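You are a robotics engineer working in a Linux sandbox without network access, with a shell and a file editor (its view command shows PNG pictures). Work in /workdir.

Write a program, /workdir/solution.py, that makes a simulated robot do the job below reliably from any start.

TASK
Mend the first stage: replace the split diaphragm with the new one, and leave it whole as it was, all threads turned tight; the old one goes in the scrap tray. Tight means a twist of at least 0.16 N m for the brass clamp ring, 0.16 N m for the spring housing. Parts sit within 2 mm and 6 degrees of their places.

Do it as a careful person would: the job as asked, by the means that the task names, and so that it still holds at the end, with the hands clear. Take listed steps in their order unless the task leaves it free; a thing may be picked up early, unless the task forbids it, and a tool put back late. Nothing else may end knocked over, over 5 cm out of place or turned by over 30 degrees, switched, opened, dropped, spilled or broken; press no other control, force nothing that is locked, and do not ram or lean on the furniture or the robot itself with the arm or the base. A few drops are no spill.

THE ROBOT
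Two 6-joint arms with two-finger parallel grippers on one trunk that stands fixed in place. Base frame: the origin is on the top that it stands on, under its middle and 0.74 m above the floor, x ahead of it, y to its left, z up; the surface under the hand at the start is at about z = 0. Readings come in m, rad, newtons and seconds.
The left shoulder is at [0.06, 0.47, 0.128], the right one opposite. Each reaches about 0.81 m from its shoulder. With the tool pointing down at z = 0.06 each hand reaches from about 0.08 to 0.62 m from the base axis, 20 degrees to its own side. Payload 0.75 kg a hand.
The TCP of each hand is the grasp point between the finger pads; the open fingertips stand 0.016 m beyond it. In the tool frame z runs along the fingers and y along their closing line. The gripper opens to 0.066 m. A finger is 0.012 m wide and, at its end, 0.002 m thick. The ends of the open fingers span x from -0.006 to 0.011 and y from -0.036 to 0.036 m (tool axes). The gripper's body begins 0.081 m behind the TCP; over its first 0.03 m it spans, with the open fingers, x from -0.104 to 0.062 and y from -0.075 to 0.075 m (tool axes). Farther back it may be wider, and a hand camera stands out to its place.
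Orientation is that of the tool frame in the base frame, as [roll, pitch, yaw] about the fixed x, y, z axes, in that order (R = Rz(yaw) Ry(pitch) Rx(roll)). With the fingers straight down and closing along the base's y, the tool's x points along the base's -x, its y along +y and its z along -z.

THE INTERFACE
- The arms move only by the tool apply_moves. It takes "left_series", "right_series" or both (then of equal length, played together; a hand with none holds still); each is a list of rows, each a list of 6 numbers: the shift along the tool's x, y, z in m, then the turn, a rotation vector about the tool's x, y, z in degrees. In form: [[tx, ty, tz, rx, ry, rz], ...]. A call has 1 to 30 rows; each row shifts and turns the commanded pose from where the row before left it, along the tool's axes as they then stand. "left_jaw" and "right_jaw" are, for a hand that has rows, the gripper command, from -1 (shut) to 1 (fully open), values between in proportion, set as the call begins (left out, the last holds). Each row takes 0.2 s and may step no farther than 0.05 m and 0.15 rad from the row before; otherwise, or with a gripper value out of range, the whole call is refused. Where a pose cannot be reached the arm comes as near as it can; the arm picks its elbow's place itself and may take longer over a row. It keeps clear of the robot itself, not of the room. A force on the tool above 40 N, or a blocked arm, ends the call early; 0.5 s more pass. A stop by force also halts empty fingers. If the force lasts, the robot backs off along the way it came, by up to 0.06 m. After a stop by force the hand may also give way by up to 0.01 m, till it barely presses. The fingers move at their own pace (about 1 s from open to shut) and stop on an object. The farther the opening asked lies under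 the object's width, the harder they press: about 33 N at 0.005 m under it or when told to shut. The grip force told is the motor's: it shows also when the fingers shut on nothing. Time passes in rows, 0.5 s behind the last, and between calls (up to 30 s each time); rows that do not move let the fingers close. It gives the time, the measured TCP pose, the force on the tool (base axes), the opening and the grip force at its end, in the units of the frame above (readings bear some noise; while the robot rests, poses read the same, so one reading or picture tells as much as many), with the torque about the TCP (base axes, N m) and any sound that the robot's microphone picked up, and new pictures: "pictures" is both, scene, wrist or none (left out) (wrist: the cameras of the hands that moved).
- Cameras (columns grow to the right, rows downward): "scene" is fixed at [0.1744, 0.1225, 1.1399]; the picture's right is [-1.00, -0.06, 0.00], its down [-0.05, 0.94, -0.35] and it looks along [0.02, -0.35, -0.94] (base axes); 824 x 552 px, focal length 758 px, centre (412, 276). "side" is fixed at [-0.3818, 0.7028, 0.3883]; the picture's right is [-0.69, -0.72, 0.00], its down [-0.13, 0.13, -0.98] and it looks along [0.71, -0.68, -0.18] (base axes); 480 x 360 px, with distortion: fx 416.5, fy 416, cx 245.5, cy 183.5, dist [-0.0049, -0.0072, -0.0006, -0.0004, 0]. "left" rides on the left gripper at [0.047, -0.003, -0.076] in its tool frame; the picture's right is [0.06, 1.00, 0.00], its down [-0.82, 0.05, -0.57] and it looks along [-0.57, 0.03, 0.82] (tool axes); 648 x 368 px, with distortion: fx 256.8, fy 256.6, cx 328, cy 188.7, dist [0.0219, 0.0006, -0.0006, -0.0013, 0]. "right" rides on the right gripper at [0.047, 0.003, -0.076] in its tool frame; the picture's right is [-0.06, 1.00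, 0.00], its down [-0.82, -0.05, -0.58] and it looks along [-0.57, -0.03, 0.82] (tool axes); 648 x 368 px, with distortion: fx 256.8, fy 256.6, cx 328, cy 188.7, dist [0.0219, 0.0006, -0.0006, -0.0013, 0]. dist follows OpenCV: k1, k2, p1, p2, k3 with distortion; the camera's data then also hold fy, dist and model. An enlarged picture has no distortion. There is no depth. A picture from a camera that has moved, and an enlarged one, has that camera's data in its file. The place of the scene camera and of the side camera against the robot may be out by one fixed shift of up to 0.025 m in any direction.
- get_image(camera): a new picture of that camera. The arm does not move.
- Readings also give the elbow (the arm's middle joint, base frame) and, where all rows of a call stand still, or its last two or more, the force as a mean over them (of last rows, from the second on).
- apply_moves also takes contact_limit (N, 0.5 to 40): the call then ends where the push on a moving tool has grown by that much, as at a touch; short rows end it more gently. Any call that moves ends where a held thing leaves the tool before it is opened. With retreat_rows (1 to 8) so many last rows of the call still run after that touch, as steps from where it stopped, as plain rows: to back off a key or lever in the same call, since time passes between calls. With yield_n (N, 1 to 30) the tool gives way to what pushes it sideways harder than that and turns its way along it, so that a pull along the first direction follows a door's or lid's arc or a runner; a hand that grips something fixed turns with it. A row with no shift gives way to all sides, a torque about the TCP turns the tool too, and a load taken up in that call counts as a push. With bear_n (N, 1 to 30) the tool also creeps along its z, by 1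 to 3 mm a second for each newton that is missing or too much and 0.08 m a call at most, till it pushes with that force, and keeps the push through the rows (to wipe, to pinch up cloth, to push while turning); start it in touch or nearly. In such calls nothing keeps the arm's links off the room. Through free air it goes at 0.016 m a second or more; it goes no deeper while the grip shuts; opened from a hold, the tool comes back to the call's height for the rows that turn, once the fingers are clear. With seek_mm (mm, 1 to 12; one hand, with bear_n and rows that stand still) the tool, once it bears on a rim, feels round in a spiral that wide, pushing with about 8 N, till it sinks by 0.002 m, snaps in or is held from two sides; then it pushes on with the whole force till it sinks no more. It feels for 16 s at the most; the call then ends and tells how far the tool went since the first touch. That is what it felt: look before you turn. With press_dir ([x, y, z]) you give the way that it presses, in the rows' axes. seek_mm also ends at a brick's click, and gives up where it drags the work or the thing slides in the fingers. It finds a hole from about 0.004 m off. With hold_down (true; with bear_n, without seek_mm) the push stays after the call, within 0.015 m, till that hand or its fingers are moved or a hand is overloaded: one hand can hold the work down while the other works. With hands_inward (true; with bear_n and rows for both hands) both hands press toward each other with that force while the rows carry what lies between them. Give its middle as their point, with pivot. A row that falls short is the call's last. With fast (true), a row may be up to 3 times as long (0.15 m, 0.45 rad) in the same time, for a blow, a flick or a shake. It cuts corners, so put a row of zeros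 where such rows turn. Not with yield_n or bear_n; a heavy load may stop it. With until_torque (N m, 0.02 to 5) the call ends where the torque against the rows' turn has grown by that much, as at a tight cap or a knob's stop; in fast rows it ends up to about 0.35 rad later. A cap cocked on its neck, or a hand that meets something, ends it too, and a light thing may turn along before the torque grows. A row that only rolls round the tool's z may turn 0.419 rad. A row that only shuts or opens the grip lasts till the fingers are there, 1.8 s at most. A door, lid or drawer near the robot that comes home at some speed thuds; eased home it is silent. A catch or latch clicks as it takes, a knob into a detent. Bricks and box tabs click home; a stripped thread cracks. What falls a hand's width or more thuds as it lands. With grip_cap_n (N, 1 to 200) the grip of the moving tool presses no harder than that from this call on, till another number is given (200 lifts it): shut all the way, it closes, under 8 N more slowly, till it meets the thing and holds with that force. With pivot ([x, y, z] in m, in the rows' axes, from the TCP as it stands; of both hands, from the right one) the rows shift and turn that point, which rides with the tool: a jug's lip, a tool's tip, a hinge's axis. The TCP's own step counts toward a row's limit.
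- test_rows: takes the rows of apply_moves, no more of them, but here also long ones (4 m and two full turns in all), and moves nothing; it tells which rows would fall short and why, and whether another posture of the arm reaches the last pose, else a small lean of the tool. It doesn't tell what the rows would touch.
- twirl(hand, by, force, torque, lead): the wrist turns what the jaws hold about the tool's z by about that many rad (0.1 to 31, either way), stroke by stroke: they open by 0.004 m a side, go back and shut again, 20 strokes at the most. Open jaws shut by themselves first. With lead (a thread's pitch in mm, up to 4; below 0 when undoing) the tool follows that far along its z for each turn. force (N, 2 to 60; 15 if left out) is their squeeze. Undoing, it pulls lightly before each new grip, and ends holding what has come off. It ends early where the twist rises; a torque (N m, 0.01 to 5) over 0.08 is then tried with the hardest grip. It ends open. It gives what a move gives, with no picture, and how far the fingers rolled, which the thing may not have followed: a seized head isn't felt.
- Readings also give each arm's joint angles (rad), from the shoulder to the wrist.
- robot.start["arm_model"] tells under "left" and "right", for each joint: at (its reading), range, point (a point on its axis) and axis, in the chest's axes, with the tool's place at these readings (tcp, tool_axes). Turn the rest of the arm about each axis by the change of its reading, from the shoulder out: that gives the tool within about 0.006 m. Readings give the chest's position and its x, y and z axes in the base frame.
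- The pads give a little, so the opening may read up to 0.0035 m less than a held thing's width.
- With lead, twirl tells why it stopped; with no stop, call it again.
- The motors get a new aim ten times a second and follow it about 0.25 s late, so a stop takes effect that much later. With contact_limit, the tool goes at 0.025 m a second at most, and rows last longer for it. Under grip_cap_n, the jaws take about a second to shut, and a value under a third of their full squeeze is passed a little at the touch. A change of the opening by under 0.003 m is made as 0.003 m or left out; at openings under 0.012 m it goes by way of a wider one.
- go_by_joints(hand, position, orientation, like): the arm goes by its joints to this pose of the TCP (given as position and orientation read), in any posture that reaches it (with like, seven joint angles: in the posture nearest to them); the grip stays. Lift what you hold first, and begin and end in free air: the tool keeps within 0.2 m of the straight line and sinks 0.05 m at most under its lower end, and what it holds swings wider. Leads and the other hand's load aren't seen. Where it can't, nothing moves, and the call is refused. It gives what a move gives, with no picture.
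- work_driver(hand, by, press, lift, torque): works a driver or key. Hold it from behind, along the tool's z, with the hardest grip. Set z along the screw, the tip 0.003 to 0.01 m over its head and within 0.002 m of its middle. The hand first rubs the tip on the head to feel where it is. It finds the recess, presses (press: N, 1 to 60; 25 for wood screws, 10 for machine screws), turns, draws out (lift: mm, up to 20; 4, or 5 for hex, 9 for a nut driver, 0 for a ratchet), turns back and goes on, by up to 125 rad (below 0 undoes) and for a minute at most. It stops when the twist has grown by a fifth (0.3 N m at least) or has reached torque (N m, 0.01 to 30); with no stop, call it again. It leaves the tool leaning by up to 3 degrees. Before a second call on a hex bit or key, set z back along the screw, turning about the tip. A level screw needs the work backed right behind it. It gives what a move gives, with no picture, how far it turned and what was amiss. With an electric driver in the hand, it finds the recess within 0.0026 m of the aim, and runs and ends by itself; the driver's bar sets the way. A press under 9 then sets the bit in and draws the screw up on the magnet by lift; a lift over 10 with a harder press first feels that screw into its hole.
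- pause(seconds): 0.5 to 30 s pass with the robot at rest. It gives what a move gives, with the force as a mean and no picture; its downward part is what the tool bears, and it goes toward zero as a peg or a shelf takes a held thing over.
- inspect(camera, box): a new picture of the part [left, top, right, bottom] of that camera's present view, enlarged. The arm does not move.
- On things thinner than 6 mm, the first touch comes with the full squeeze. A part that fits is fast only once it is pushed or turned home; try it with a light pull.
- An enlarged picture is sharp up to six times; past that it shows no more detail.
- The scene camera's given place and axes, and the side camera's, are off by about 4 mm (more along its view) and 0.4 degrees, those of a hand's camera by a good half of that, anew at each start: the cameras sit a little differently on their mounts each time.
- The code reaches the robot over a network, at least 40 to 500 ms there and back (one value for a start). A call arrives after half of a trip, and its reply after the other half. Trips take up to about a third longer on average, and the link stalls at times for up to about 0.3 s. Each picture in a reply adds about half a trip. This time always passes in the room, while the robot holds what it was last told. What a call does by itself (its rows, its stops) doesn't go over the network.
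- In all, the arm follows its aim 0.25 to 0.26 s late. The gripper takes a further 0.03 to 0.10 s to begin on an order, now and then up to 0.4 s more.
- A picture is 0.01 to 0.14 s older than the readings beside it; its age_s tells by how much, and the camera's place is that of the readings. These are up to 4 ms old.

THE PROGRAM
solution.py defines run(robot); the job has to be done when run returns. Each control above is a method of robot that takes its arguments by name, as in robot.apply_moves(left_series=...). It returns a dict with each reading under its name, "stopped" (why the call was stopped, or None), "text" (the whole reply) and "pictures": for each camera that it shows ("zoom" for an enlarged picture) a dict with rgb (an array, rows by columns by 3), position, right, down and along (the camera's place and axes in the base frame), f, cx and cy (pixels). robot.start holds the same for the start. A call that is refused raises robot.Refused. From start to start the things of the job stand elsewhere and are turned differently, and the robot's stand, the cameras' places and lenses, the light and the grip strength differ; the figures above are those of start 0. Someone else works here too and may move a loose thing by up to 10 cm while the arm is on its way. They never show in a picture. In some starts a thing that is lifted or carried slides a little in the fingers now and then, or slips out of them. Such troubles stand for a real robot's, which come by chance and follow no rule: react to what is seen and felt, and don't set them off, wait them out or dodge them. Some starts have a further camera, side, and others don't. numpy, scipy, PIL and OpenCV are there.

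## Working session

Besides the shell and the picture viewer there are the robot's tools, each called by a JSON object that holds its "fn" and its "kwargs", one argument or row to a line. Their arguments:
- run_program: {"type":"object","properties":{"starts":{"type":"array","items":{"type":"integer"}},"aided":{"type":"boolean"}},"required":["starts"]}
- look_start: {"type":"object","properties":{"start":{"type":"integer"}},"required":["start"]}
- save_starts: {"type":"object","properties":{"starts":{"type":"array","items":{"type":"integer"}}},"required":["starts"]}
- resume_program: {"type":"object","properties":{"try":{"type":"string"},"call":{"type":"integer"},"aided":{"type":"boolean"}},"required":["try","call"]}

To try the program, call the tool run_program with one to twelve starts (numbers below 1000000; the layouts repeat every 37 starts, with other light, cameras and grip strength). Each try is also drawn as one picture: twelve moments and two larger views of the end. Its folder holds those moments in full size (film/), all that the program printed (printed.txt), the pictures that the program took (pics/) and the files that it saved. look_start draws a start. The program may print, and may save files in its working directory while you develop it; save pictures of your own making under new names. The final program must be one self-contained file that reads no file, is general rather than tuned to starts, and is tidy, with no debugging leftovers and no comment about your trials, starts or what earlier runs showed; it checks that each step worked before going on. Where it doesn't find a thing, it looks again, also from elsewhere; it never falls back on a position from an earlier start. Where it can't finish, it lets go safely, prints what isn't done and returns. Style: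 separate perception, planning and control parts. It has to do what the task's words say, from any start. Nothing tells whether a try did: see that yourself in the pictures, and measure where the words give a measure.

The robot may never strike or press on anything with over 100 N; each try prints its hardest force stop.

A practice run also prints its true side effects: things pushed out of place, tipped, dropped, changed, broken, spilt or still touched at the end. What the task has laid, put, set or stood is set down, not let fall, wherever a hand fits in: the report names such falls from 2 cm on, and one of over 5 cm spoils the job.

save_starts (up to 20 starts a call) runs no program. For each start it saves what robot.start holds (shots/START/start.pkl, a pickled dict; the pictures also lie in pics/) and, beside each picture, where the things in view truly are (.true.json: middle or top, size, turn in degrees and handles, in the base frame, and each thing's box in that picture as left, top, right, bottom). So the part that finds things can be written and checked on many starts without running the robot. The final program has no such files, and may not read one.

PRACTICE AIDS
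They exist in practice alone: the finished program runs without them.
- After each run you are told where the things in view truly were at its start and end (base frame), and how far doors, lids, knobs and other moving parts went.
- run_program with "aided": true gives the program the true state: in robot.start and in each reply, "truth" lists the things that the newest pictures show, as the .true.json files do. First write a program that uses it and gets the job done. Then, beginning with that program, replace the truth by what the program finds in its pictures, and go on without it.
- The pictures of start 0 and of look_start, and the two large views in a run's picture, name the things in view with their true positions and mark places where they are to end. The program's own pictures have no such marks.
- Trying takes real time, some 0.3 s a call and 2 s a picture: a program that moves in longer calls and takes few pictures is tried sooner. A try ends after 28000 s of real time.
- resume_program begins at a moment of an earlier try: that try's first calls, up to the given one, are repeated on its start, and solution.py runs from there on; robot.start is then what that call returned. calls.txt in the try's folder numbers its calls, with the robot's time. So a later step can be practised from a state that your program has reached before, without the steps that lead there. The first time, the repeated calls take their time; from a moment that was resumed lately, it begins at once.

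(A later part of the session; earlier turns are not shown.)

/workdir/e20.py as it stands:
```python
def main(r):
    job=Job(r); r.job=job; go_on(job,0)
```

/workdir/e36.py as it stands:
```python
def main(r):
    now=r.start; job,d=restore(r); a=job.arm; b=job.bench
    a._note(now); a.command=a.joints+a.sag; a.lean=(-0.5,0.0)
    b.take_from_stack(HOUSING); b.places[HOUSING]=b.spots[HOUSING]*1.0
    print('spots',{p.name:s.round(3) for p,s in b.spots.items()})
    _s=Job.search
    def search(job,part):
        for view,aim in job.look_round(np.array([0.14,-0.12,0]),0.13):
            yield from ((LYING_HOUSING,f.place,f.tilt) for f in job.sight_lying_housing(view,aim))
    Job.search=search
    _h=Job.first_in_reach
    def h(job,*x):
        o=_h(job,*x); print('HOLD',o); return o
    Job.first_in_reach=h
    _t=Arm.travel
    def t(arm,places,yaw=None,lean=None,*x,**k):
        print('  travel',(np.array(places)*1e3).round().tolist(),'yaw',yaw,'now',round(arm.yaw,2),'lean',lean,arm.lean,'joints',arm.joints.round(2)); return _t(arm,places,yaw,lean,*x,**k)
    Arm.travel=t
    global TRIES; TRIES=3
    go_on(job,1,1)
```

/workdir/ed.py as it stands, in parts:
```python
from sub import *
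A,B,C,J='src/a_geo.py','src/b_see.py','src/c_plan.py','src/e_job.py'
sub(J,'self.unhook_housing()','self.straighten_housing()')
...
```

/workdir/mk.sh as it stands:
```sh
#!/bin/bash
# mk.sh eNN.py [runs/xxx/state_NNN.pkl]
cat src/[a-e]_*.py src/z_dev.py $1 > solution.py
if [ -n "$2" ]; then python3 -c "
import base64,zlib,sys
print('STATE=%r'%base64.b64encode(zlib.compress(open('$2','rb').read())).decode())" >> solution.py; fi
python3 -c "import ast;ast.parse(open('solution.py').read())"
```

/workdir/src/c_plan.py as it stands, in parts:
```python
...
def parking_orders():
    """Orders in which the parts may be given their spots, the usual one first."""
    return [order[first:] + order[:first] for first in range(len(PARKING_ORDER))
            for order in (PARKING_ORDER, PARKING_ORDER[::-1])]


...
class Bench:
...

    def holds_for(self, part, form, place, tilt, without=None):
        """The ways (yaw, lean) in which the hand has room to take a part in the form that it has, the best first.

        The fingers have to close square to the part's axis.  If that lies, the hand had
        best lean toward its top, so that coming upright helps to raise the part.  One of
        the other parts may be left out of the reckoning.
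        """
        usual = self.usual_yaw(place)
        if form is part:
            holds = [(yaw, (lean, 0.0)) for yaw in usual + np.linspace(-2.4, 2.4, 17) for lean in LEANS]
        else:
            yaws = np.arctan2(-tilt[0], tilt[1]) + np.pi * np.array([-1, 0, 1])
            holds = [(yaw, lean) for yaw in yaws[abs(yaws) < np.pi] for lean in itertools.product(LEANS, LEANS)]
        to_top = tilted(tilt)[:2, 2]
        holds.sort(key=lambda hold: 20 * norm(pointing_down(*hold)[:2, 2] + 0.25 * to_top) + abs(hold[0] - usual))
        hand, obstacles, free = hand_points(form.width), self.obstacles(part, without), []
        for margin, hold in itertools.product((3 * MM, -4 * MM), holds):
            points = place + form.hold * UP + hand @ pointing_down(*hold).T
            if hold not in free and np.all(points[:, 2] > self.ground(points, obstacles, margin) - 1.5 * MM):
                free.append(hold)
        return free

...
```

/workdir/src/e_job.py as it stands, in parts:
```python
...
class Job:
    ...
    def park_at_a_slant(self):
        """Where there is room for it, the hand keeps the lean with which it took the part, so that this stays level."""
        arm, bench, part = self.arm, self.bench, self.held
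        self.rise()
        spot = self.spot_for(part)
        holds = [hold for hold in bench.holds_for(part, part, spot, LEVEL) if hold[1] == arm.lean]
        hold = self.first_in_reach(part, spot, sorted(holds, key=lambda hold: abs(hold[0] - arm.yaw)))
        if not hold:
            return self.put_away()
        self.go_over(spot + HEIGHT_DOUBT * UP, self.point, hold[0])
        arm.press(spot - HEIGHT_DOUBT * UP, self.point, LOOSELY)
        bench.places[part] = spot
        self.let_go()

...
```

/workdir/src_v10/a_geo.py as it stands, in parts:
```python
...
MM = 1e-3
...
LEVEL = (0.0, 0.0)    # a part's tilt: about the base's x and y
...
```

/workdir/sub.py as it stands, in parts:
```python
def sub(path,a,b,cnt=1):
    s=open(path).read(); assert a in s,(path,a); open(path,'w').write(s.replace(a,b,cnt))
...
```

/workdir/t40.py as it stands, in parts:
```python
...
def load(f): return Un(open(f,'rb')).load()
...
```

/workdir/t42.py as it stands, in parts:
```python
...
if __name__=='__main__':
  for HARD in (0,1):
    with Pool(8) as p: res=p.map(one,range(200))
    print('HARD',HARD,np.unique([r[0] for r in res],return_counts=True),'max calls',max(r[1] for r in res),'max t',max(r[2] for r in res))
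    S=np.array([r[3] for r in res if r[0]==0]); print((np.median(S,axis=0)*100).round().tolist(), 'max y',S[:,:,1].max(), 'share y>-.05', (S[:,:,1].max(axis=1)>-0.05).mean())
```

```bash
cd /workdir && python3 - <<'EOF'
from sub import *
p='src/c_plan.py'
sub(p,"def holds_for(self, part, form, place, tilt, without=None):","def holds_for(self, part, form, place, tilt, without=None, margins=(3 * MM, -4 * MM)):")
sub(p,"itertools.product((3 * MM, -4 * MM), holds)","itertools.product(margins, holds)")
p='src/e_job.py'
sub(p,"holds = [hold for hold in bench.holds_for(part, part, spot, LEVEL) if hold[1] == arm.lean]","holds = [hold for hold in bench.holds_for(part, part, spot, LEVEL, margins=[6 * MM]) if hold[1] == arm.lean]")
s=open('t42.py').read()
s=s.replace("    S=np.array","    print([(r[4].round(3),r[5].round(3)) for r in res if r[0]<0 or r[0]>2])\n    S=np.array").replace("for HARD in (0,1)","for HARD in (1,)").replace("range(200)","range(400)")
open('t42.py','w').write(s)
EOF
time python3 t42.py; python3 - <<'EOF'
import pickle,numpy as np
rows=pickle.load(open('/workdir/layouts.pkl','rb'))
seen={}
for n,sh,h,t,tr in rows:
    k=int(n.split('start')[1])%37; seen.setdefault(k,[]).append((h,t,tr))
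for k in sorted(seen): print(k,seen[k][0][2],[(h*1e3).round().astype(int).tolist()+(t*1e3).round().astype(int).tolist() for h,t,_ in seen[k]][:3])
EOF
```

```text
HARD 1 (array([-1,  0,  1,  2,  4]), array([  1, 365,  26,   5,   3])) max calls 448 max t 23.210076570510864
[(array([ 0.261, -0.294,  1.669]), array([ 0.305, -0.094,  1.896])), (array([ 0.261, -0.285,  1.702]), array([ 0.292, -0.094,  1.241])), (array([ 0.256, -0.316,  1.625]), array([ 0.288, -0.114,  1.504])), (array([ 0.259, -0.291,  1.181]), array([ 0.296, -0.103,  1.613]))]
[[15.0, -20.0], [16.0, -19.0], [17.0, -15.0], [17.0, -8.0], [25.0, -4.0]] max y 0.04000000000000026 share y>-.05 0.726027397260274
0 [0.273, -0.318] [[274, -313, 303, -114], [273, -313, 302, -111], [273, -313, 302, -111]]
1 [0.291, -0.348] [[294, -359, 329, -127], [294, -359, 329, -127], [294, -359, 330, -127]]
2 [0.271, -0.309] [[282, -313, 320, -135], [282, -313, 320, -135], [282, -313, 320, -135]]
3 [0.285, -0.335] [[291, -338, 317, -130], [292, -338, 318, -127], [291, -338, 318, -127]]
4 [0.268, -0.306] [[269, -317, 321, -145], [268, -318, 321, -146], [268, -318, 321, -146]]
5 [0.283, -0.334] [[293, -335, 331, -136], [293, -335, 331, -136], [293, -335, 331, -136]]
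6 [0.278, -0.3] [[277, -301, 303, -122], [277, -301, 303, -122], [277, -300, 303, -122]]
7 [0.273, -0.298] [[283, -295, 318, -137], [282, -295, 317, -138], [282, -295, 317, -138]]
8 [0.273, -0.301] [[281, -312, 322, -146], [281, -313, 325, -147]]
9 [0.283, -0.315] [[296, -324, 352, -113], [295, -324, 351, -113], [297, -324, 353, -113]]
10 [0.279, -0.309] [[284, -312, 313, -137], [284, -312, 313, -137], [285, -312, 316, -137]]
11 [0.265, -0.334] [[267, -340, 311, -111], [267, -340, 313, -112], [266, -340, 313, -109]]
12 [0.271, -0.309] [[269, -316, 310, -135], [269, -316, 310, -135], [268, -316, 309, -135]]
13 [0.269, -0.35] [[282, -359, 326, -112], [283, -358, 327, -108], [282, -358, 326, -111]]
14 [0.284, -0.302] [[278, -305, 316, -145], [279, -304, 317, -144]]
15 [0.289, -0.328] [[292, -327, 351, -101], [292, -327, 351, -101], [292, -326, 354, -100]]
16 [0.28, -0.314] [[293, -312, 313, -143], [293, -311, 313, -142], [292, -312, 312, -146]]
17 [0.264, -0.313] [[273, -313, 320, -135], [274, -313, 318, -135], [273, -314, 320, -139]]
18 [0.284, -0.325] [[290, -328, 322, -114], [290, -329, 322, -115], [290, -329, 322, -115]]
19 [0.28, -0.325] [[279, -322, 311, -144], [279, -322, 311, -144], [279, -322, 308, -144]]
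20 [0.266, -0.332] [[273, -333, 326, -131]]
21 [0.288, -0.326] [[293, -330, 310, -155], [294, -329, 310, -154], [293, -330, 310, -155]]
22 [0.273, -0.301] [[273, -303, 305, -131]]
23 [0.284, -0.305] [[288, -304, 320, -135]]
24 [0.266, -0.303] [[264, -288, 296, -113]]
25 [0.282, -0.327] [[288, -328, 308, -144], [289, -328, 308, -144], [288, -328, 308, -144]]
26 [0.266, -0.308] [[274, -304, 309, -129]]
27 [0.267, -0.33] [[267, -329, 305, -130], [266, -329, 304, -128], [267, -329, 305, -130]]
28 [0.271, -0.309] [[266, -308, 298, -133]]
29 [0.292, -0.325] [[299, -328, 313, -99]]
30 [0.282, -0.308] [[282, -305, 314, -121]]
33 [0.263, -0.338] [[263, -330, 301, -116]]
34 [0.262, -0.306] [[245, -302, 289, -106]]
real	0m58.682s
user	1m51.646s
sys	0m1.171s
```

```bash
cd /workdir && ./mk.sh e36.py runs/060_start33/state_047.pkl
```

```text
(no output)
```

{"fn": "resume_program", "kwargs": {
  "try": "059_start33",
  "call": 113,
  "aided": true
}}

```text
start 33: the program ran to its end; ended at 360 s after 199 calls; force stops 0; side effects: none; picture: runs/062_start33/film.png
truly, at the start (base frame, m): first stage body middle [0.263, -0.338, 0.045], turned -76.0 degrees; new diaphragm middle [0.268, -0.513, 0.023], turned -105.0 degrees; spring housing middle [0.263, -0.338, 0.108], turned -76.0 degrees; reducer scrap top [0.305, -0.124, 0.004], turned -97.0 degrees; first stage leaflet middle [0.511, -0.327, 0.133], turned -81.0 degrees; new part board middle [0.264, -0.512, 0.009], turned -105.0 degrees; orange towel middle [0.248, 0.31, 0.019], its own corners [[0.218, 0.262, 0.003], [0.162, 0.346, 0.003], [0.197, 0.359, 0.04], [0.371, 0.225, 0.003]], 36% lying open; scrap tray middle [0.305, -0.124, 0.011], turned -97.0 degrees
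truly, at the end (base frame, m): first stage body middle [0.259, -0.337, 0.045], turned -73.0 degrees; new diaphragm middle [0.268, -0.513, 0.023], turned -105.0 degrees; white thrust ring middle [0.259, -0.337, 0.092], turned -73.0 degrees; black spring pad middle [0.259, -0.337, 0.103], turned -73.0 degrees; main spring middle [0.259, -0.337, 0.116], turned -73.0 degrees; red spring guide middle [0.259, -0.337, 0.131], turned -73.0 degrees; brass clamp ring middle [0.259, -0.337, 0.091], turned -73.0 degrees; spring housing middle [0.316, -0.038, 0.036], turned 104.0 degrees; reducer scrap top [0.305, -0.124, 0.004], turned -97.0 degrees; first stage leaflet middle [0.511, -0.327, 0.133], turned -81.0 degrees; new part board middle [0.264, -0.512, 0.009], turned -105.0 degrees; orange towel middle [0.248, 0.31, 0.019], its own corners [[0.218, 0.262, 0.003], [0.162, 0.346, 0.003], [0.197, 0.359, 0.04], [0.371, 0.225, 0.003]], 36% lying open; scrap tray middle [0.305, -0.124, 0.011], turned -97.0 degrees
```

```bash
cd /workdir; grep -v "fit search\|sight_lying" runs/062_start33/out.txt | cut -c1-230 | sed -n 14,75p; grep -c . runs/062_start33/out.txt; grep -E "Trying|GAVE|DONE" runs/062_start33/out.txt
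```

```text
#56 grip.approach.step t=135 tips=[ 147.4 -147.7   11.5] tilt=[ 6.6 12.5] j6=-1.65 F=[1, 1, 5] Tz=0.06 w=43.7 
#57 grip.shut.set_jaws t=138 tips=[ 146.9 -148.    10. ] tilt=[ 6.8 12.6] j6=-1.65 F=[0, -3, 3] Tz=-0.07 w=30.1 
#58 grip.shut.set_jaws t=138 tips=[ 146.9 -148.     9.9] tilt=[ 6.8 12.6] j6=-1.65 F=[0, -2, 3] Tz=-0.05 w=30.1 
#59 fetch.pick.lift t=140 p=[ 149.3 -148.8   25.8] tilt=[ 6.8 12.7] j6=-1.64 F=[0, 0, -8] Tz=0.04 w=29.8 
#60 pick.swing_upright.lift t=143 p=[ 148.4 -147.9   75.9] tilt=[ 6.7 12.9] j6=-1.58 F=[1, 1, -8] Tz=-0.02 w=29.8 
#61 pick.swing_upright.set_jaws t=144 p=[ 149.3 -147.6   77. ] tilt=[ 6.7 12.7] j6=-1.57 F=[0, 0, -7] Tz=-0.06 w=29.5 
#62 put_away.rise.relax t=145 p=[ 149.8 -147.1   77.3] tilt=[ 6.9 12.5] j6=-1.57 F=[2, 7, -1] Tz=0.04 w=29.5 
#63 put_away.rise.lift t=147 p=[ 148.6 -146.6  178.4] tilt=[ 6.8 12.4] j6=-1.47 F=[2, 1, -7] Tz=-0.02 w=29.5 
  travel [[286.0, -170.0, 158.0], [310.0, -10.0, 81.0], [310.0, -10.0, 10.0]] yaw 1.5707963267948966 now 2.63 lean (0.0, 0.0) (-0.25, 0.0) joints [ 1.16 -0.09  1.83  0.18  1.4  -1.47]
#64 put_away.t.travel t=152 p=[312.7 -14.1  81.2] tilt=[-0.2  0.4] j6=-0.46 F=[1, 2, 2] Tz=0.0 w=29.5 
#65 put_away.press.step t=153 p=[310.8 -13.2  78.4] tilt=[-0.4  0.5] j6=-0.46 F=[-2, -3, 0] Tz=0.0 w=29.5 
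#66 put_away.press.step t=154 p=[309.  -11.   76.1] tilt=[-0.2  0.4] j6=-0.45 F=[1, 1, 3] Tz=0.01 w=29.5 
#67 put_away.press.step t=155 p=[309.7 -11.7  73.9] tilt=[-0.2  0.4] j6=-0.45 F=[1, 2, 1] Tz=-0.04 w=29.5 
#68 put_away.press.step t=156 p=[310.5 -11.   73.1] tilt=[0.  0.4] j6=-0.45 F=[3, 8, 12] Tz=-0.06 w=29.5 
#69 put_away.let_go.relax t=157 p=[310.4 -12.3  73.3] tilt=[-0.4  0.4] j6=-0.45 F=[-4, -8, -4] Tz=-0.02 w=29.5 
#70 put_away.let_go.set_jaws t=158 p=[310.5 -11.6  73.8] tilt=[-0.2  0.4] j6=-0.45 F=[1, 2, 0] Tz=-0.02 w=62.6 
#71 put_away.let_go.lift t=160 tips=[311.5  -9.8 135.4] tilt=[-0.8  0.5] j6=-0.45 F=[-6, -11, -4] Tz=0.06 w=62.6 
#72 put_away.let_go.set_jaws t=162 tips=[311.1  -9.5 135.6] tilt=[-0.8  0.6] j6=-0.45 F=[-3, -3, -2] Tz=0.01 w=66.0 
Trying to take off the spring housing: it first had to be stood where the upright hand can take it.
== mark 72 trouble stage 1
#73 recover.recover.relax t=162 tips=[311.2  -9.5 135.7] tilt=[-0.8  0.6] j6=-0.45 F=[0, -3, -2] Tz=0.02 w=66.0 
#74 recover.rise.relax t=163 tips=[311.2  -9.3 135.9] tilt=[-0.7  0.6] j6=-0.45 F=[-2, -5, -4] Tz=0.04 w=66.0 
#75 recover.rise.lift t=165 tips=[310.8  -9.3 178.6] tilt=[-0.   0.3] j6=-0.45 F=[-9, -16, -6] Tz=0.02 w=66.0 
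  travel [[270.0, -120.0, 260.0], [270.0, -120.0, 260.0]] yaw 0.0 now 1.57 lean (np.float64(0.5333333333333334), 0.0) (0.0, 0.0) joints [ 1.07  0.68  0.67 -0.07  1.82 -0.45]
#76 go_over.t.travel t=168 tips=[ 259.6 -118.5  242.8] tilt=[ 0.1 30.9] j6=1.05 F=[8, 8, 1] Tz=-0.09 w=66.0 
  #77 outline [] | scrap [305, -124, 0] y-97 t0 ; first [259, -337, 0] y-73 t0 ; spring [316, -38, 0] y104 t0
  travel [270.0, -120.0, 260.0] yaw 0.0 now -0.0 lean (np.float64(0.16666666666666682), 0.0) (np.float64(0.5333333333333334), 0.0) joints [0.85 0.41 1.01 0.38 2.08 1.05]
#78 go_over.t.travel t=171 tips=[ 268.4 -118.9  246.5] tilt=[0.2 9.5] j6=1.05 F=[8, 10, 5] Tz=0.05 w=66.0 
  #79 outline [] | scrap [305, -124, 0] y-97 t0 ; first [259, -337, 0] y-73 t0 ; spring [316, -38, 0] y104 t0
  travel [270.0, -100.0, 260.0] yaw 0.0 now -0.0 lean (np.float64(0.5333333333333334), 0.0) (np.float64(0.16666666666666682), 0.0) joints [0.96 0.25 1.14 0.07 1.86 1.05]
#80 go_over.t.travel t=173 tips=[ 261.3 -101.2  249.5] tilt=[ 0.5 30.3] j6=1.10 F=[-8, -8, -5] Tz=-0.08 w=66.0 
  #81 outline [] | scrap [305, -124, 0] y-97 t0 ; first [259, -337, 0] y-73 t0 ; spring [316, -38, 0] y104 t0
  travel [[270.0, -290.0, 260.0], [270.0, -290.0, 260.0]] yaw 0.0 now -0.01 lean (np.float64(0.5333333333333334), 0.0) (np.float64(0.5333333333333334), 0.0) joints [0.87 0.47 0.89 0.4  2.11 1.1 ]
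#82 go_over.t.travel t=176 tips=[ 258.4 -291.   249.1] tilt=[ 0.3 30.3] j6=0.65 F=[8, 6, 3] Tz=-0.06 w=66.0 
  #83 outline [[0.221, -0.287, 0.54]] | scrap [305, -124, 0] y-97 t0 ; first [259, -337, 0] y-73 t0 ; spring [316, -38, 0] y104 t0
HOLD None
  travel [[270.0, -100.0, 260.0], [270.0, -100.0, 260.0]] yaw 0.0 now 0.0 lean (np.float64(0.5333333333333334), 0.0) (np.float64(0.5333333333333334), 0.0) joints [ 0.53 -0.01  1.57  0.22  2.06  0.65]
#85 go_over.t.travel t=180 tips=[264.6 -98.1 239.9] tilt=[-0.4 30.8] j6=1.09 F=[-9, -12, -6] Tz=-0.08 w=66.0 
  #86 outline [] | scrap [305, -124, 0] y-97 t0 ; first [259, -337, 0] y-73 t0 ; spring [316, -38, 0] y104 t0
  travel [[270.0, -290.0, 260.0], [270.0, -290.0, 260.0]] yaw 0.0 now -0.0 lean (np.float64(0.16666666666666682), 0.0) (np.float64(0.5333333333333334), 0.0) joints [0.87 0.5  0.87 0.39 2.11 1.09]
#87 go_over.t.travel t=182 tips=[ 264.6 -289.8  246.8] tilt=[0.  8.9] j6=0.71 F=[6, 5, 4] Tz=0.03 w=66.0 
  #88 outline [[0.214, -0.305, 4.98], [0.283, -0.281, 5.16]] | scrap [305, -124, 0] y-97 t0 ; first [259, -337, 0] y-73 t0 ; spring [316, -38, 0] y104 t0
HOLD None
  travel [[270.0, -100.0, 260.0], [270.0, -100.0, 260.0]] yaw 0.0 now 0.0 lean (np.float64(0.16666666666666682), 0.0) (np.float64(0.16666666666666682), 0.0) joints [ 0.65 -0.2   1.68  0.02  1.8   0.71]
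#91 go_over.t.travel t=187 tips=[ 271.7 -100.2  240.1] tilt=[-0.6  9.9] j6=1.07 F=[-7, -11, -7] Tz=0.01 w=66.0 
  #92 outline [] | scrap [305, -124, 0] y-97 t0 ; first [259, -337, 0] y-73 t0 ; spring [316, -38, 0] y104 t0
  travel [270.0, -100.0, 260.0] yaw 0.0 now -0.0 lean (np.float64(0.16666666666666682), 0.0) (np.float64(0.16666666666666682), 0.0) joints [0.98 0.33 1.04 0.07 1.89 1.07]
#93 go_over.t.travel t=189 tips=[267.2 -99.6 240.2] tilt=[ 0. 10.] j6=1.07 F=[8, 12, 6] Tz=0.05 w=66.0 
  #94 outline [] | scrap [305, -124, 0] y-97 t0 ; first [259, -337, 0] y-73 t0 ; spring [316, -38, 0] y104 t0
  travel [270.0, -120.0, 260.0] yaw 0.0 now -0.0 lean (np.float64(-0.19999999999999982), 0.0) (np.float64(0.16666666666666682), 0.0) joints [0.99 0.32 1.06 0.08 1.87 1.07]
#95 go_over.t.travel t=191 tips=[ 271.6 -119.2  246.4] tilt=[ -0.1 -11.5] j6=1.15 F=[6, 10, 4] Tz=-0.01 w=66.0 
  #96 outline [[0.414, -0.135, 3.06], [0.411, -0.213, 2.82]] | scrap [305, -124, 0] y-97 t0 ; first [259, -337, 0] y-73 t0 ; spring [316, -38, 0] y104 t0
  travel [[270.0, -290.0, 260.0], [270.0, -290.0, 260.0]] yaw 0.0 now 0.0 lean (np.float64(-0.19999999999999982), 0.0) (np.float64(-0.19999999999999982), 0.0) joints [ 1.12  0.11  1.34 -0.25  1.62  1.15]
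#99 go_over.t.travel t=196 tips=[ 268.  -292.   248.4] tilt=[  0.7 -12.3] j6=0.87 F=[4, 6, 5] Tz=-0.09 w=66.0 
  #100 outline [[0.429, -0.38, 4.8], [0.39, -0.155, 4.8], [0.429, -0.344, 4.8]] | scrap [305, -124, 0] y-97 t0 ; first [259, -337, 0] y-73 t0 ; spring [316, -38, 0] y104 t0
  travel [[270.0, -100.0, 260.0], [270.0, -100.0, 260.0]] yaw 0.0 now -0.0 lean (np.float64(-0.19999999999999982), 0.0) (np.float64(-0.19999999999999982), 0.0) joints [ 0.82 -0.39  1.86 -0.22  1.53  0.87]
#104 go_over.t.travel t=202 tips=[278.7 -98.1 236.4] tilt=[ -0.8 -10.7] j6=1.15 F=[-4, -10, -5] Tz=0.1 w=66.0 
  #105 outline [] | scrap [305, -124, 0] y-97 t0 ; first [259, -337, 0] y-73 t0 ; spring [316, -38, 0] y104 t0
  travel [270.0, -100.0, 260.0] yaw 0.0 now 0.0 lean (np.float64(-0.19999999999999982), 0.0) (np.float64(-0.19999999999999982), 0.0) joints [ 1.13  0.2   1.25 -0.25  1.64  1.16]
#106 go_over.t.travel t=203 tips=[ 273.5 -101.1  241.4] tilt=[ -0.7 -11.5] j6=1.17 F=[5, 10, 3] Tz=0.1 w=66.0 
  #107 outline [] | scrap [305, -124, 0] y-97 t0 ; first [259, -337, 0] y-73 t0 ; spring [316, -38, 0] y104 t0
  travel [[270.0, -460.0, 260.0], [270.0, -460.0, 260.0]] yaw 0.0 now -0.01 lean (np.float64(0.5333333333333334), 0.0) (np.float64(-0.19999999999999982), 0.0) joints [ 1.14  0.18  1.26 -0.26  1.64  1.17]
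532
Trying to take off the spring housing: it first had to be stood where the upright hand can take it.
Trying to take off the spring housing: it is nowhere to be found within reach.
Trying to take off the spring housing: it is nowhere to be found within reach.
GAVE UP take off the spring housing
```

```bash
cd /workdir && ./mk.sh e20.py; rm -rf src_v11; cp -r src src_v11
```

```text
(no output)
```

{"fn": "run_program", "kwargs": {
  "starts": [367,366,357,361,345,333,344,360,363,364,365,369],
  "aided": true
}}

```text
start 367: the program ran to its end; ended at 736 s after 589 calls; force stops 0; side effects: none; picture: runs/063_start367/film.png
truly, at the start (base frame, m): first stage body middle [0.262, -0.306, 0.045], turned -85.0 degrees; new diaphragm middle [0.319, -0.521, 0.023], turned -109.0 degrees; spring housing middle [0.262, -0.306, 0.108], turned -85.0 degrees; reducer scrap top [0.307, -0.111, 0.004], turned -98.0 degrees; orange towel middle [0.248, 0.31, 0.019], its own corners [[0.218, 0.262, 0.003], [0.162, 0.346, 0.003], [0.197, 0.359, 0.04], [0.371, 0.225, 0.003]], 36% lying open; first stage leaflet middle [0.499, -0.339, 0.133], turned -88.0 degrees; new part board middle [0.315, -0.52, 0.009], turned -109.0 degrees; scrap tray middle [0.307, -0.111, 0.011], turned -98.0 degrees
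truly, at the end (base frame, m): first stage body middle [0.262, -0.306, 0.045], turned -85.0 degrees; new diaphragm middle [0.262, -0.307, 0.091], turned 24.0 degrees; black spring pad middle [0.262, -0.307, 0.103], turned -88.0 degrees; main spring middle [0.262, -0.307, 0.116], turned -82.0 degrees; brass clamp ring middle [0.262, -0.306, 0.091], turned -178.0 degrees; spring housing middle [0.337, -0.014, 0.036], turned -159.0 degrees; split diaphragm middle [0.297, -0.108, 0.01], turned -43.0 degrees; reducer scrap top [0.309, -0.109, 0.004], turned -98.0 degrees; scrap tray middle [0.309, -0.109, 0.011], turned -98.0 degrees; orange towel middle [0.248, 0.31, 0.019], its own corners [[0.218, 0.262, 0.003], [0.162, 0.346, 0.003], [0.197, 0.359, 0.04], [0.371, 0.225, 0.003]], 36% lying open; first stage leaflet middle [0.499, -0.339, 0.133], turned -88.0 degrees

start 366: the program ran to its end; ended at 668 s after 474 calls; force stops 0; side effects: none; picture: runs/063_start366/film.png
truly, at the start (base frame, m): first stage body middle [0.263, -0.338, 0.045], turned -76.0 degrees; new diaphragm middle [0.268, -0.513, 0.023], turned -105.0 degrees; spring housing middle [0.263, -0.338, 0.108], turned -76.0 degrees; reducer scrap top [0.305, -0.124, 0.004], turned -97.0 degrees; first stage leaflet middle [0.511, -0.327, 0.133], turned -81.0 degrees; scrap tray middle [0.305, -0.124, 0.011], turned -97.0 degrees; orange towel middle [0.247, 0.31, 0.019], its own corners [[0.218, 0.262, 0.003], [0.162, 0.346, 0.003], [0.197, 0.359, 0.04], [0.371, 0.226, 0.003]], 36% lying open; new part board middle [0.265, -0.512, 0.009], turned -105.0 degrees
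truly, at the end (base frame, m): first stage body middle [0.263, -0.338, 0.045], turned -76.0 degrees; new diaphragm middle [0.262, -0.338, 0.091], turned 18.0 degrees; spring housing middle [0.263, -0.338, 0.108], turned 163.0 degrees; split diaphragm middle [0.29, -0.121, 0.01], turned -20.0 degrees; reducer scrap top [0.305, -0.123, 0.004], turned -97.0 degrees; first stage leaflet middle [0.511, -0.327, 0.133], turned -81.0 degrees; new part board middle [0.265, -0.512, 0.009], turned -105.0 degrees; scrap tray middle [0.305, -0.123, 0.011], turned -97.0 degrees; orange towel middle [0.247, 0.31, 0.019], its own corners [[0.218, 0.262, 0.003], [0.162, 0.346, 0.003], [0.197, 0.359, 0.04], [0.371, 0.226, 0.003]], 36% lying open

start 357: the program ran to its end; ended at 1373 s after 1257 calls; force stops 0; side effects: none; picture: runs/063_start357/film.png
truly, at the start (base frame, m): first stage body middle [0.266, -0.303, 0.045], turned -76.0 degrees; new diaphragm middle [0.276, -0.521, 0.023], turned -89.0 degrees; spring housing middle [0.266, -0.303, 0.108], turned -76.0 degrees; reducer scrap top [0.305, -0.129, 0.004], turned -92.0 degrees; new part board middle [0.272, -0.521, 0.009], turned -89.0 degrees; first stage leaflet middle [0.496, -0.338, 0.133], turned -89.0 degrees; orange towel middle [0.248, 0.31, 0.019], its own corners [[0.218, 0.262, 0.003], [0.162, 0.346, 0.003], [0.197, 0.359, 0.04], [0.371, 0.225, 0.003]], 36% lying open; scrap tray middle [0.305, -0.129, 0.011], turned -92.0 degrees; teal swim shirt middle [0.287, -0.829, 0.032], its own corners (two of the hem, then the upper outer ends) [[0.366, -0.825, 0.001], [0.294, -0.833, 0.001], [0.238, -0.731, 0.001], [0.342, -0.906, 0.001]], the middle of its top edge [0.203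, -0.807, 0.005], 21% lying open
truly, at the end (base frame, m): first stage body middle [0.266, -0.303, 0.045], turned -76.0 degrees; new diaphragm middle [0.266, -0.303, 0.091], turned 41.0 degrees; white thrust ring middle [0.265, -0.303, 0.092], turned -78.0 degrees; main spring middle [0.266, -0.304, 0.116], turned -78.0 degrees; red spring guide middle [0.266, -0.304, 0.131], turned -78.0 degrees; brass clamp ring middle [0.266, -0.303, 0.091], turned -166.0 degrees; spring housing middle [0.086, -0.144, 0.023], turned 157.0 degrees; split diaphragm middle [0.291, -0.128, 0.01], turned -28.0 degrees; reducer scrap top [0.305, -0.129, 0.004], turned -92.0 degrees; first stage leaflet middle [0.496, -0.338, 0.133], turned -89.0 degrees; scrap tray middle [0.305, -0.129, 0.011], turned -92.0 degrees; orange towel middle [0.248, 0.31, 0.019], its own corners [[0.218, 0.262, 0.003], [0.162, 0.346, 0.003], [0.197, 0.359, 0.04], [0.371, 0.225, 0.003]], 36% lying open; new part board middle [0.272, -0.52, 0.009], turned -89.0 degrees

start 361: the program ran to its end; ended at 715 s after 544 calls; force stops 0; side effects: none; picture: runs/063_start361/film.png
truly, at the start (base frame, m): first stage body middle [0.271, -0.309, 0.045], turned -85.0 degrees; new diaphragm middle [0.286, -0.525, 0.023], turned -54.0 degrees; spring housing middle [0.271, -0.309, 0.108], turned -85.0 degrees; reducer scrap top [0.303, -0.132, 0.004], turned -99.0 degrees; first stage leaflet middle [0.498, -0.362, 0.133], turned -82.0 degrees; orange towel middle [0.248, 0.31, 0.019], its own corners [[0.218, 0.262, 0.003], [0.162, 0.346, 0.003], [0.197, 0.359, 0.04], [0.371, 0.225, 0.003]], 36% lying open; new part board middle [0.283, -0.528, 0.009], turned -54.0 degrees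; scrap tray middle [0.303, -0.132, 0.011], turned -99.0 degrees
truly, at the end (base frame, m): first stage body middle [0.271, -0.309, 0.045], turned -85.0 degrees; new diaphragm middle [0.271, -0.309, 0.091], turned 74.0 degrees; spring housing middle [0.271, -0.309, 0.108], turned 150.0 degrees; split diaphragm middle [0.29, -0.131, 0.01], turned -33.0 degrees; reducer scrap top [0.303, -0.132, 0.004], turned -99.0 degrees; first stage leaflet middle [0.498, -0.362, 0.133], turned -82.0 degrees; scrap tray middle [0.303, -0.132, 0.011], turned -99.0 degrees; new part board middle [0.283, -0.528, 0.009], turned -54.0 degrees; orange towel middle [0.248, 0.31, 0.019], its own corners [[0.218, 0.262, 0.003], [0.162, 0.346, 0.003], [0.197, 0.359, 0.04], [0.371, 0.225, 0.003]], 36% lying open

start 345: the program ran to its end; ended at 756 s after 507 calls; force stops 0; side effects: none; picture: runs/063_start345/film.png
truly, at the start (base frame, m): first stage body middle [0.271, -0.309, 0.045], turned -69.0 degrees; new diaphragm middle [0.304, -0.534, 0.023], turned -108.0 degrees; spring housing middle [0.271, -0.309, 0.108], turned -69.0 degrees; reducer scrap top [0.306, -0.128, 0.004], turned -91.0 degrees; first stage leaflet middle [0.48, -0.307, 0.133], turned -89.0 degrees; orange towel middle [0.248, 0.31, 0.019], its own corners [[0.218, 0.262, 0.003], [0.162, 0.346, 0.003], [0.197, 0.359, 0.04], [0.371, 0.225, 0.003]], 36% lying open; new part board middle [0.3, -0.533, 0.009], turned -108.0 degrees; scrap tray middle [0.306, -0.128, 0.011], turned -91.0 degrees
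truly, at the end (base frame, m): first stage body middle [0.27, -0.309, 0.045], turned -69.0 degrees; new diaphragm middle [0.27, -0.308, 0.091], turned 20.0 degrees; spring housing middle [0.27, -0.309, 0.108], turned 166.0 degrees; split diaphragm middle [0.295, -0.129, 0.01], turned -15.0 degrees; reducer scrap top [0.306, -0.128, 0.004], turned -91.0 degrees; first stage leaflet middle [0.48, -0.307, 0.133], turned -89.0 degrees; scrap tray middle [0.306, -0.128, 0.011], turned -91.0 degrees; new part board middle [0.3, -0.533, 0.009], turned -108.0 degrees; orange towel middle [0.248, 0.31, 0.019], its own corners [[0.218, 0.262, 0.003], [0.162, 0.346, 0.003], [0.197, 0.359, 0.04], [0.371, 0.225, 0.003]], 36% lying open

start 333: the program ran to its end; ended at 664 s after 482 calls; force stops 0; side effects: none; picture: runs/063_start333/film.png
truly, at the start (base frame, m): first stage body middle [0.273, -0.318, 0.045], turned -115.0 degrees; new diaphragm middle [0.281, -0.492, 0.023], turned -112.0 degrees; spring housing middle [0.273, -0.318, 0.108], turned -115.0 degrees; reducer scrap top [0.304, -0.118, 0.004], turned -102.0 degrees; orange towel middle [0.247, 0.31, 0.019], its own corners [[0.218, 0.262, 0.003], [0.162, 0.346, 0.003], [0.197, 0.359, 0.04], [0.371, 0.226, 0.003]], 36% lying open; first stage leaflet middle [0.485, -0.27, 0.133], turned -87.0 degrees; new part board middle [0.278, -0.49, 0.009], turned -112.0 degrees; scrap tray middle [0.304, -0.118, 0.011], turned -102.0 degrees
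truly, at the end (base frame, m): first stage body middle [0.272, -0.318, 0.045], turned -115.0 degrees; new diaphragm middle [0.273, -0.318, 0.091], turned 14.0 degrees; spring housing middle [0.272, -0.318, 0.108], turned 123.0 degrees; split diaphragm middle [0.292, -0.116, 0.01], turned -61.0 degrees; reducer scrap top [0.304, -0.117, 0.004], turned -102.0 degrees; first stage leaflet middle [0.485, -0.27, 0.133], turned -87.0 degrees; new part board middle [0.277, -0.49, 0.009], turned -112.0 degrees; scrap tray middle [0.304, -0.117, 0.011], turned -102.0 degrees; orange towel middle [0.247, 0.31, 0.019], its own corners [[0.218, 0.262, 0.003], [0.162, 0.346, 0.003], [0.197, 0.359, 0.04], [0.371, 0.226, 0.003]], 36% lying open

start 344: the program ran to its end; ended at 730 s after 482 calls; force stops 0; side effects: none; picture: runs/063_start344/film.png
truly, at the start (base frame, m): first stage body middle [0.265, -0.334, 0.045], turned -99.0 degrees; new diaphragm middle [0.295, -0.504, 0.023], turned -87.0 degrees; spring housing middle [0.265, -0.334, 0.108], turned -99.0 degrees; reducer scrap top [0.304, -0.104, 0.004], turned -90.0 degrees; first stage leaflet middle [0.479, -0.359, 0.133], turned -88.0 degrees; new part board middle [0.291, -0.504, 0.009], turned -87.0 degrees; orange towel middle [0.247, 0.31, 0.019], its own corners [[0.218, 0.262, 0.003], [0.162, 0.346, 0.003], [0.197, 0.359, 0.04], [0.371, 0.226, 0.003]], 36% lying open; scrap tray middle [0.304, -0.104, 0.011], turned -90.0 degrees
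truly, at the end (base frame, m): first stage body middle [0.265, -0.334, 0.045], turned -99.0 degrees; new diaphragm middle [0.266, -0.333, 0.091], turned 35.0 degrees; spring housing middle [0.265, -0.334, 0.108], turned 138.0 degrees; split diaphragm middle [0.294, -0.106, 0.01], turned -41.0 degrees; reducer scrap top [0.304, -0.104, 0.004], turned -90.0 degrees; first stage leaflet middle [0.479, -0.359, 0.133], turned -88.0 degrees; new part board middle [0.291, -0.504, 0.009], turned -87.0 degrees; scrap tray middle [0.304, -0.104, 0.011], turned -90.0 degrees; orange towel middle [0.247, 0.31, 0.019], its own corners [[0.218, 0.262, 0.003], [0.162, 0.346, 0.003], [0.197, 0.359, 0.04], [0.371, 0.226, 0.003]], 36% lying open

start 360: the program ran to its end; ended at 826 s after 502 calls; force stops 0; side effects: none; picture: runs/063_start360/film.png
truly, at the start (base frame, m): first stage body middle [0.267, -0.33, 0.045], turned -97.0 degrees; new diaphragm middle [0.275, -0.491, 0.023], turned -123.0 degrees; spring housing middle [0.267, -0.33, 0.108], turned -97.0 degrees; reducer scrap top [0.303, -0.131, 0.004], turned -84.0 degrees; orange towel middle [0.248, 0.31, 0.019], its own corners [[0.218, 0.262, 0.003], [0.162, 0.346, 0.003], [0.197, 0.359, 0.04], [0.371, 0.225, 0.003]], 36% lying open; first stage leaflet middle [0.509, -0.264, 0.133], turned -96.0 degrees; new part board middle [0.271, -0.489, 0.009], turned -123.0 degrees; scrap tray middle [0.303, -0.131, 0.011], turned -84.0 degrees
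truly, at the end (base frame, m): first stage body middle [0.264, -0.329, 0.045], turned -95.0 degrees; spring housing middle [0.264, -0.329, 0.108], turned 141.0 degrees; split diaphragm middle [0.291, -0.135, 0.01], turned -42.0 degrees; reducer scrap top [0.302, -0.131, 0.004], turned -84.0 degrees; new part board middle [0.271, -0.489, 0.009], turned -123.0 degrees; first stage leaflet middle [0.509, -0.264, 0.133], turned -96.0 degrees; scrap tray middle [0.302, -0.131, 0.011], turned -84.0 degrees; orange towel middle [0.248, 0.31, 0.019], its own corners [[0.218, 0.262, 0.003], [0.162, 0.346, 0.003], [0.197, 0.359, 0.04], [0.371, 0.225, 0.003]], 36% lying open

start 363: the program ran to its end; ended at 703 s after 498 calls; force stops 0; side effects: none; picture: runs/063_start363/film.png
truly, at the start (base frame, m): first stage body middle [0.282, -0.308, 0.045], turned -82.0 degrees; new diaphragm middle [0.316, -0.526, 0.023], turned -83.0 degrees; spring housing middle [0.282, -0.308, 0.108], turned -82.0 degrees; reducer scrap top [0.313, -0.125, 0.004], turned -109.0 degrees; first stage leaflet middle [0.481, -0.428, 0.133], turned -89.0 degrees; orange towel middle [0.248, 0.31, 0.019], its own corners [[0.218, 0.262, 0.003], [0.162, 0.346, 0.003], [0.197, 0.359, 0.04], [0.371, 0.225, 0.003]], 36% lying open; new part board middle [0.312, -0.527, 0.009], turned -83.0 degrees
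truly, at the end (base frame, m): first stage body middle [0.281, -0.308, 0.045], turned -81.0 degrees; new diaphragm middle [0.281, -0.307, 0.091], turned 44.0 degrees; spring housing middle [0.281, -0.308, 0.108], turned 157.0 degrees; split diaphragm middle [0.301, -0.125, 0.01], turned -27.0 degrees; reducer scrap top [0.314, -0.125, 0.004], turned -109.0 degrees; first stage leaflet middle [0.481, -0.428, 0.133], turned -89.0 degrees; scrap tray middle [0.314, -0.125, 0.011], turned -109.0 degrees; new part board middle [0.312, -0.527, 0.009], turned -83.0 degrees; orange towel middle [0.248, 0.31, 0.019], its own corners [[0.218, 0.262, 0.003], [0.162, 0.346, 0.003], [0.197, 0.359, 0.04], [0.371, 0.225, 0.003]], 36% lying open

start 364: the program ran to its end; ended at 800 s after 504 calls; force stops 0; side effects: none; picture: runs/063_start364/film.png
truly, at the start (base frame, m): first stage body middle [0.285, -0.323, 0.045], turned -103.0 degrees; new diaphragm middle [0.311, -0.526, 0.023], turned -81.0 degrees; spring housing middle [0.285, -0.323, 0.108], turned -103.0 degrees; reducer scrap top [0.306, -0.148, 0.004], turned -84.0 degrees; first stage leaflet middle [0.512, -0.238, 0.133], turned -102.0 degrees; orange towel middle [0.247, 0.31, 0.019], its own corners [[0.218, 0.262, 0.003], [0.162, 0.346, 0.003], [0.197, 0.359, 0.04], [0.371, 0.226, 0.003]], 36% lying open; new part board middle [0.307, -0.526, 0.009], turned -81.0 degrees; scrap tray middle [0.306, -0.148, 0.011], turned -84.0 degrees
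truly, at the end (base frame, m): first stage body middle [0.285, -0.323, 0.045], turned -102.0 degrees; spring housing middle [0.285, -0.323, 0.108], turned 135.0 degrees; split diaphragm middle [0.294, -0.147, 0.01], turned -48.0 degrees; reducer scrap top [0.307, -0.147, 0.004], turned -84.0 degrees; first stage leaflet middle [0.512, -0.238, 0.133], turned -102.0 degrees; scrap tray middle [0.307, -0.147, 0.011], turned -84.0 degrees; new part board middle [0.307, -0.526, 0.009], turned -81.0 degrees; orange towel middle [0.247, 0.31, 0.019], its own corners [[0.218, 0.262, 0.003], [0.162, 0.346, 0.003], [0.197, 0.359, 0.04], [0.371, 0.226, 0.003]], 36% lying open

start 365: the program ran to its end; ended at 790 s after 479 calls; force stops 0; side effects: none; picture: runs/063_start365/film.png
truly, at the start (base frame, m): first stage body middle [0.293, -0.324, 0.045], turned -84.0 degrees; new diaphragm middle [0.283, -0.495, 0.023], turned -76.0 degrees; spring housing middle [0.293, -0.324, 0.108], turned -84.0 degrees; reducer scrap top [0.305, -0.142, 0.004], turned -94.0 degrees; orange towel middle [0.248, 0.31, 0.019], its own corners [[0.218, 0.262, 0.003], [0.162, 0.346, 0.003], [0.197, 0.359, 0.04], [0.371, 0.225, 0.003]], 36% lying open; first stage leaflet middle [0.501, -0.337, 0.133], turned -84.0 degrees; scrap tray middle [0.305, -0.142, 0.011], turned -94.0 degrees; new part board middle [0.279, -0.496, 0.009], turned -76.0 degrees
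truly, at the end (base frame, m): first stage body middle [0.288, -0.323, 0.045], turned -81.0 degrees; new diaphragm middle [0.288, -0.323, 0.091], turned 49.0 degrees; spring housing middle [0.288, -0.323, 0.108], turned 153.0 degrees; split diaphragm middle [0.294, -0.141, 0.01], turned -26.0 degrees; reducer scrap top [0.306, -0.142, 0.004], turned -94.0 degrees; first stage leaflet middle [0.501, -0.337, 0.133], turned -84.0 degrees; new part board middle [0.279, -0.496, 0.009], turned -76.0 degrees; scrap tray middle [0.306, -0.142, 0.011], turned -94.0 degrees; orange towel middle [0.248, 0.31, 0.019], its own corners [[0.218, 0.262, 0.003], [0.162, 0.346, 0.003], [0.197, 0.359, 0.04], [0.371, 0.225, 0.003]], 36% lying open

start 369: the program ran to its end; ended at 707 s after 527 calls; force stops 0; side effects: none; picture: runs/063_start369/film.png
truly, at the start (base frame, m): first stage body middle [0.281, -0.34, 0.045], turned -97.0 degrees; new diaphragm middle [0.276, -0.521, 0.023], turned -88.0 degrees; spring housing middle [0.281, -0.34, 0.108], turned -97.0 degrees; reducer scrap top [0.311, -0.134, 0.004], turned -85.0 degrees; orange towel middle [0.248, 0.31, 0.019], its own corners [[0.218, 0.262, 0.003], [0.162, 0.346, 0.003], [0.197, 0.359, 0.04], [0.371, 0.225, 0.003]], 36% lying open; first stage leaflet middle [0.513, -0.34, 0.133], turned -87.0 degrees; new part board middle [0.272, -0.521, 0.009], turned -88.0 degrees; scrap tray middle [0.311, -0.134, 0.011], turned -85.0 degrees
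truly, at the end (base frame, m): first stage body middle [0.281, -0.34, 0.045], turned -97.0 degrees; new diaphragm middle [0.281, -0.34, 0.091], turned 33.0 degrees; spring housing middle [0.281, -0.34, 0.108], turned -48.0 degrees; split diaphragm middle [0.3, -0.133, 0.01], turned -40.0 degrees; reducer scrap top [0.311, -0.133, 0.004], turned -85.0 degrees; first stage leaflet middle [0.513, -0.34, 0.133], turned -87.0 degrees; new part board middle [0.272, -0.521, 0.009], turned -88.0 degrees; scrap tray middle [0.311, -0.133, 0.011], turned -85.0 degrees; orange towel middle [0.248, 0.31, 0.019], its own corners [[0.218, 0.262, 0.003], [0.162, 0.346, 0.003], [0.197, 0.359, 0.04], [0.371, 0.225, 0.003]], 36% lying open
```

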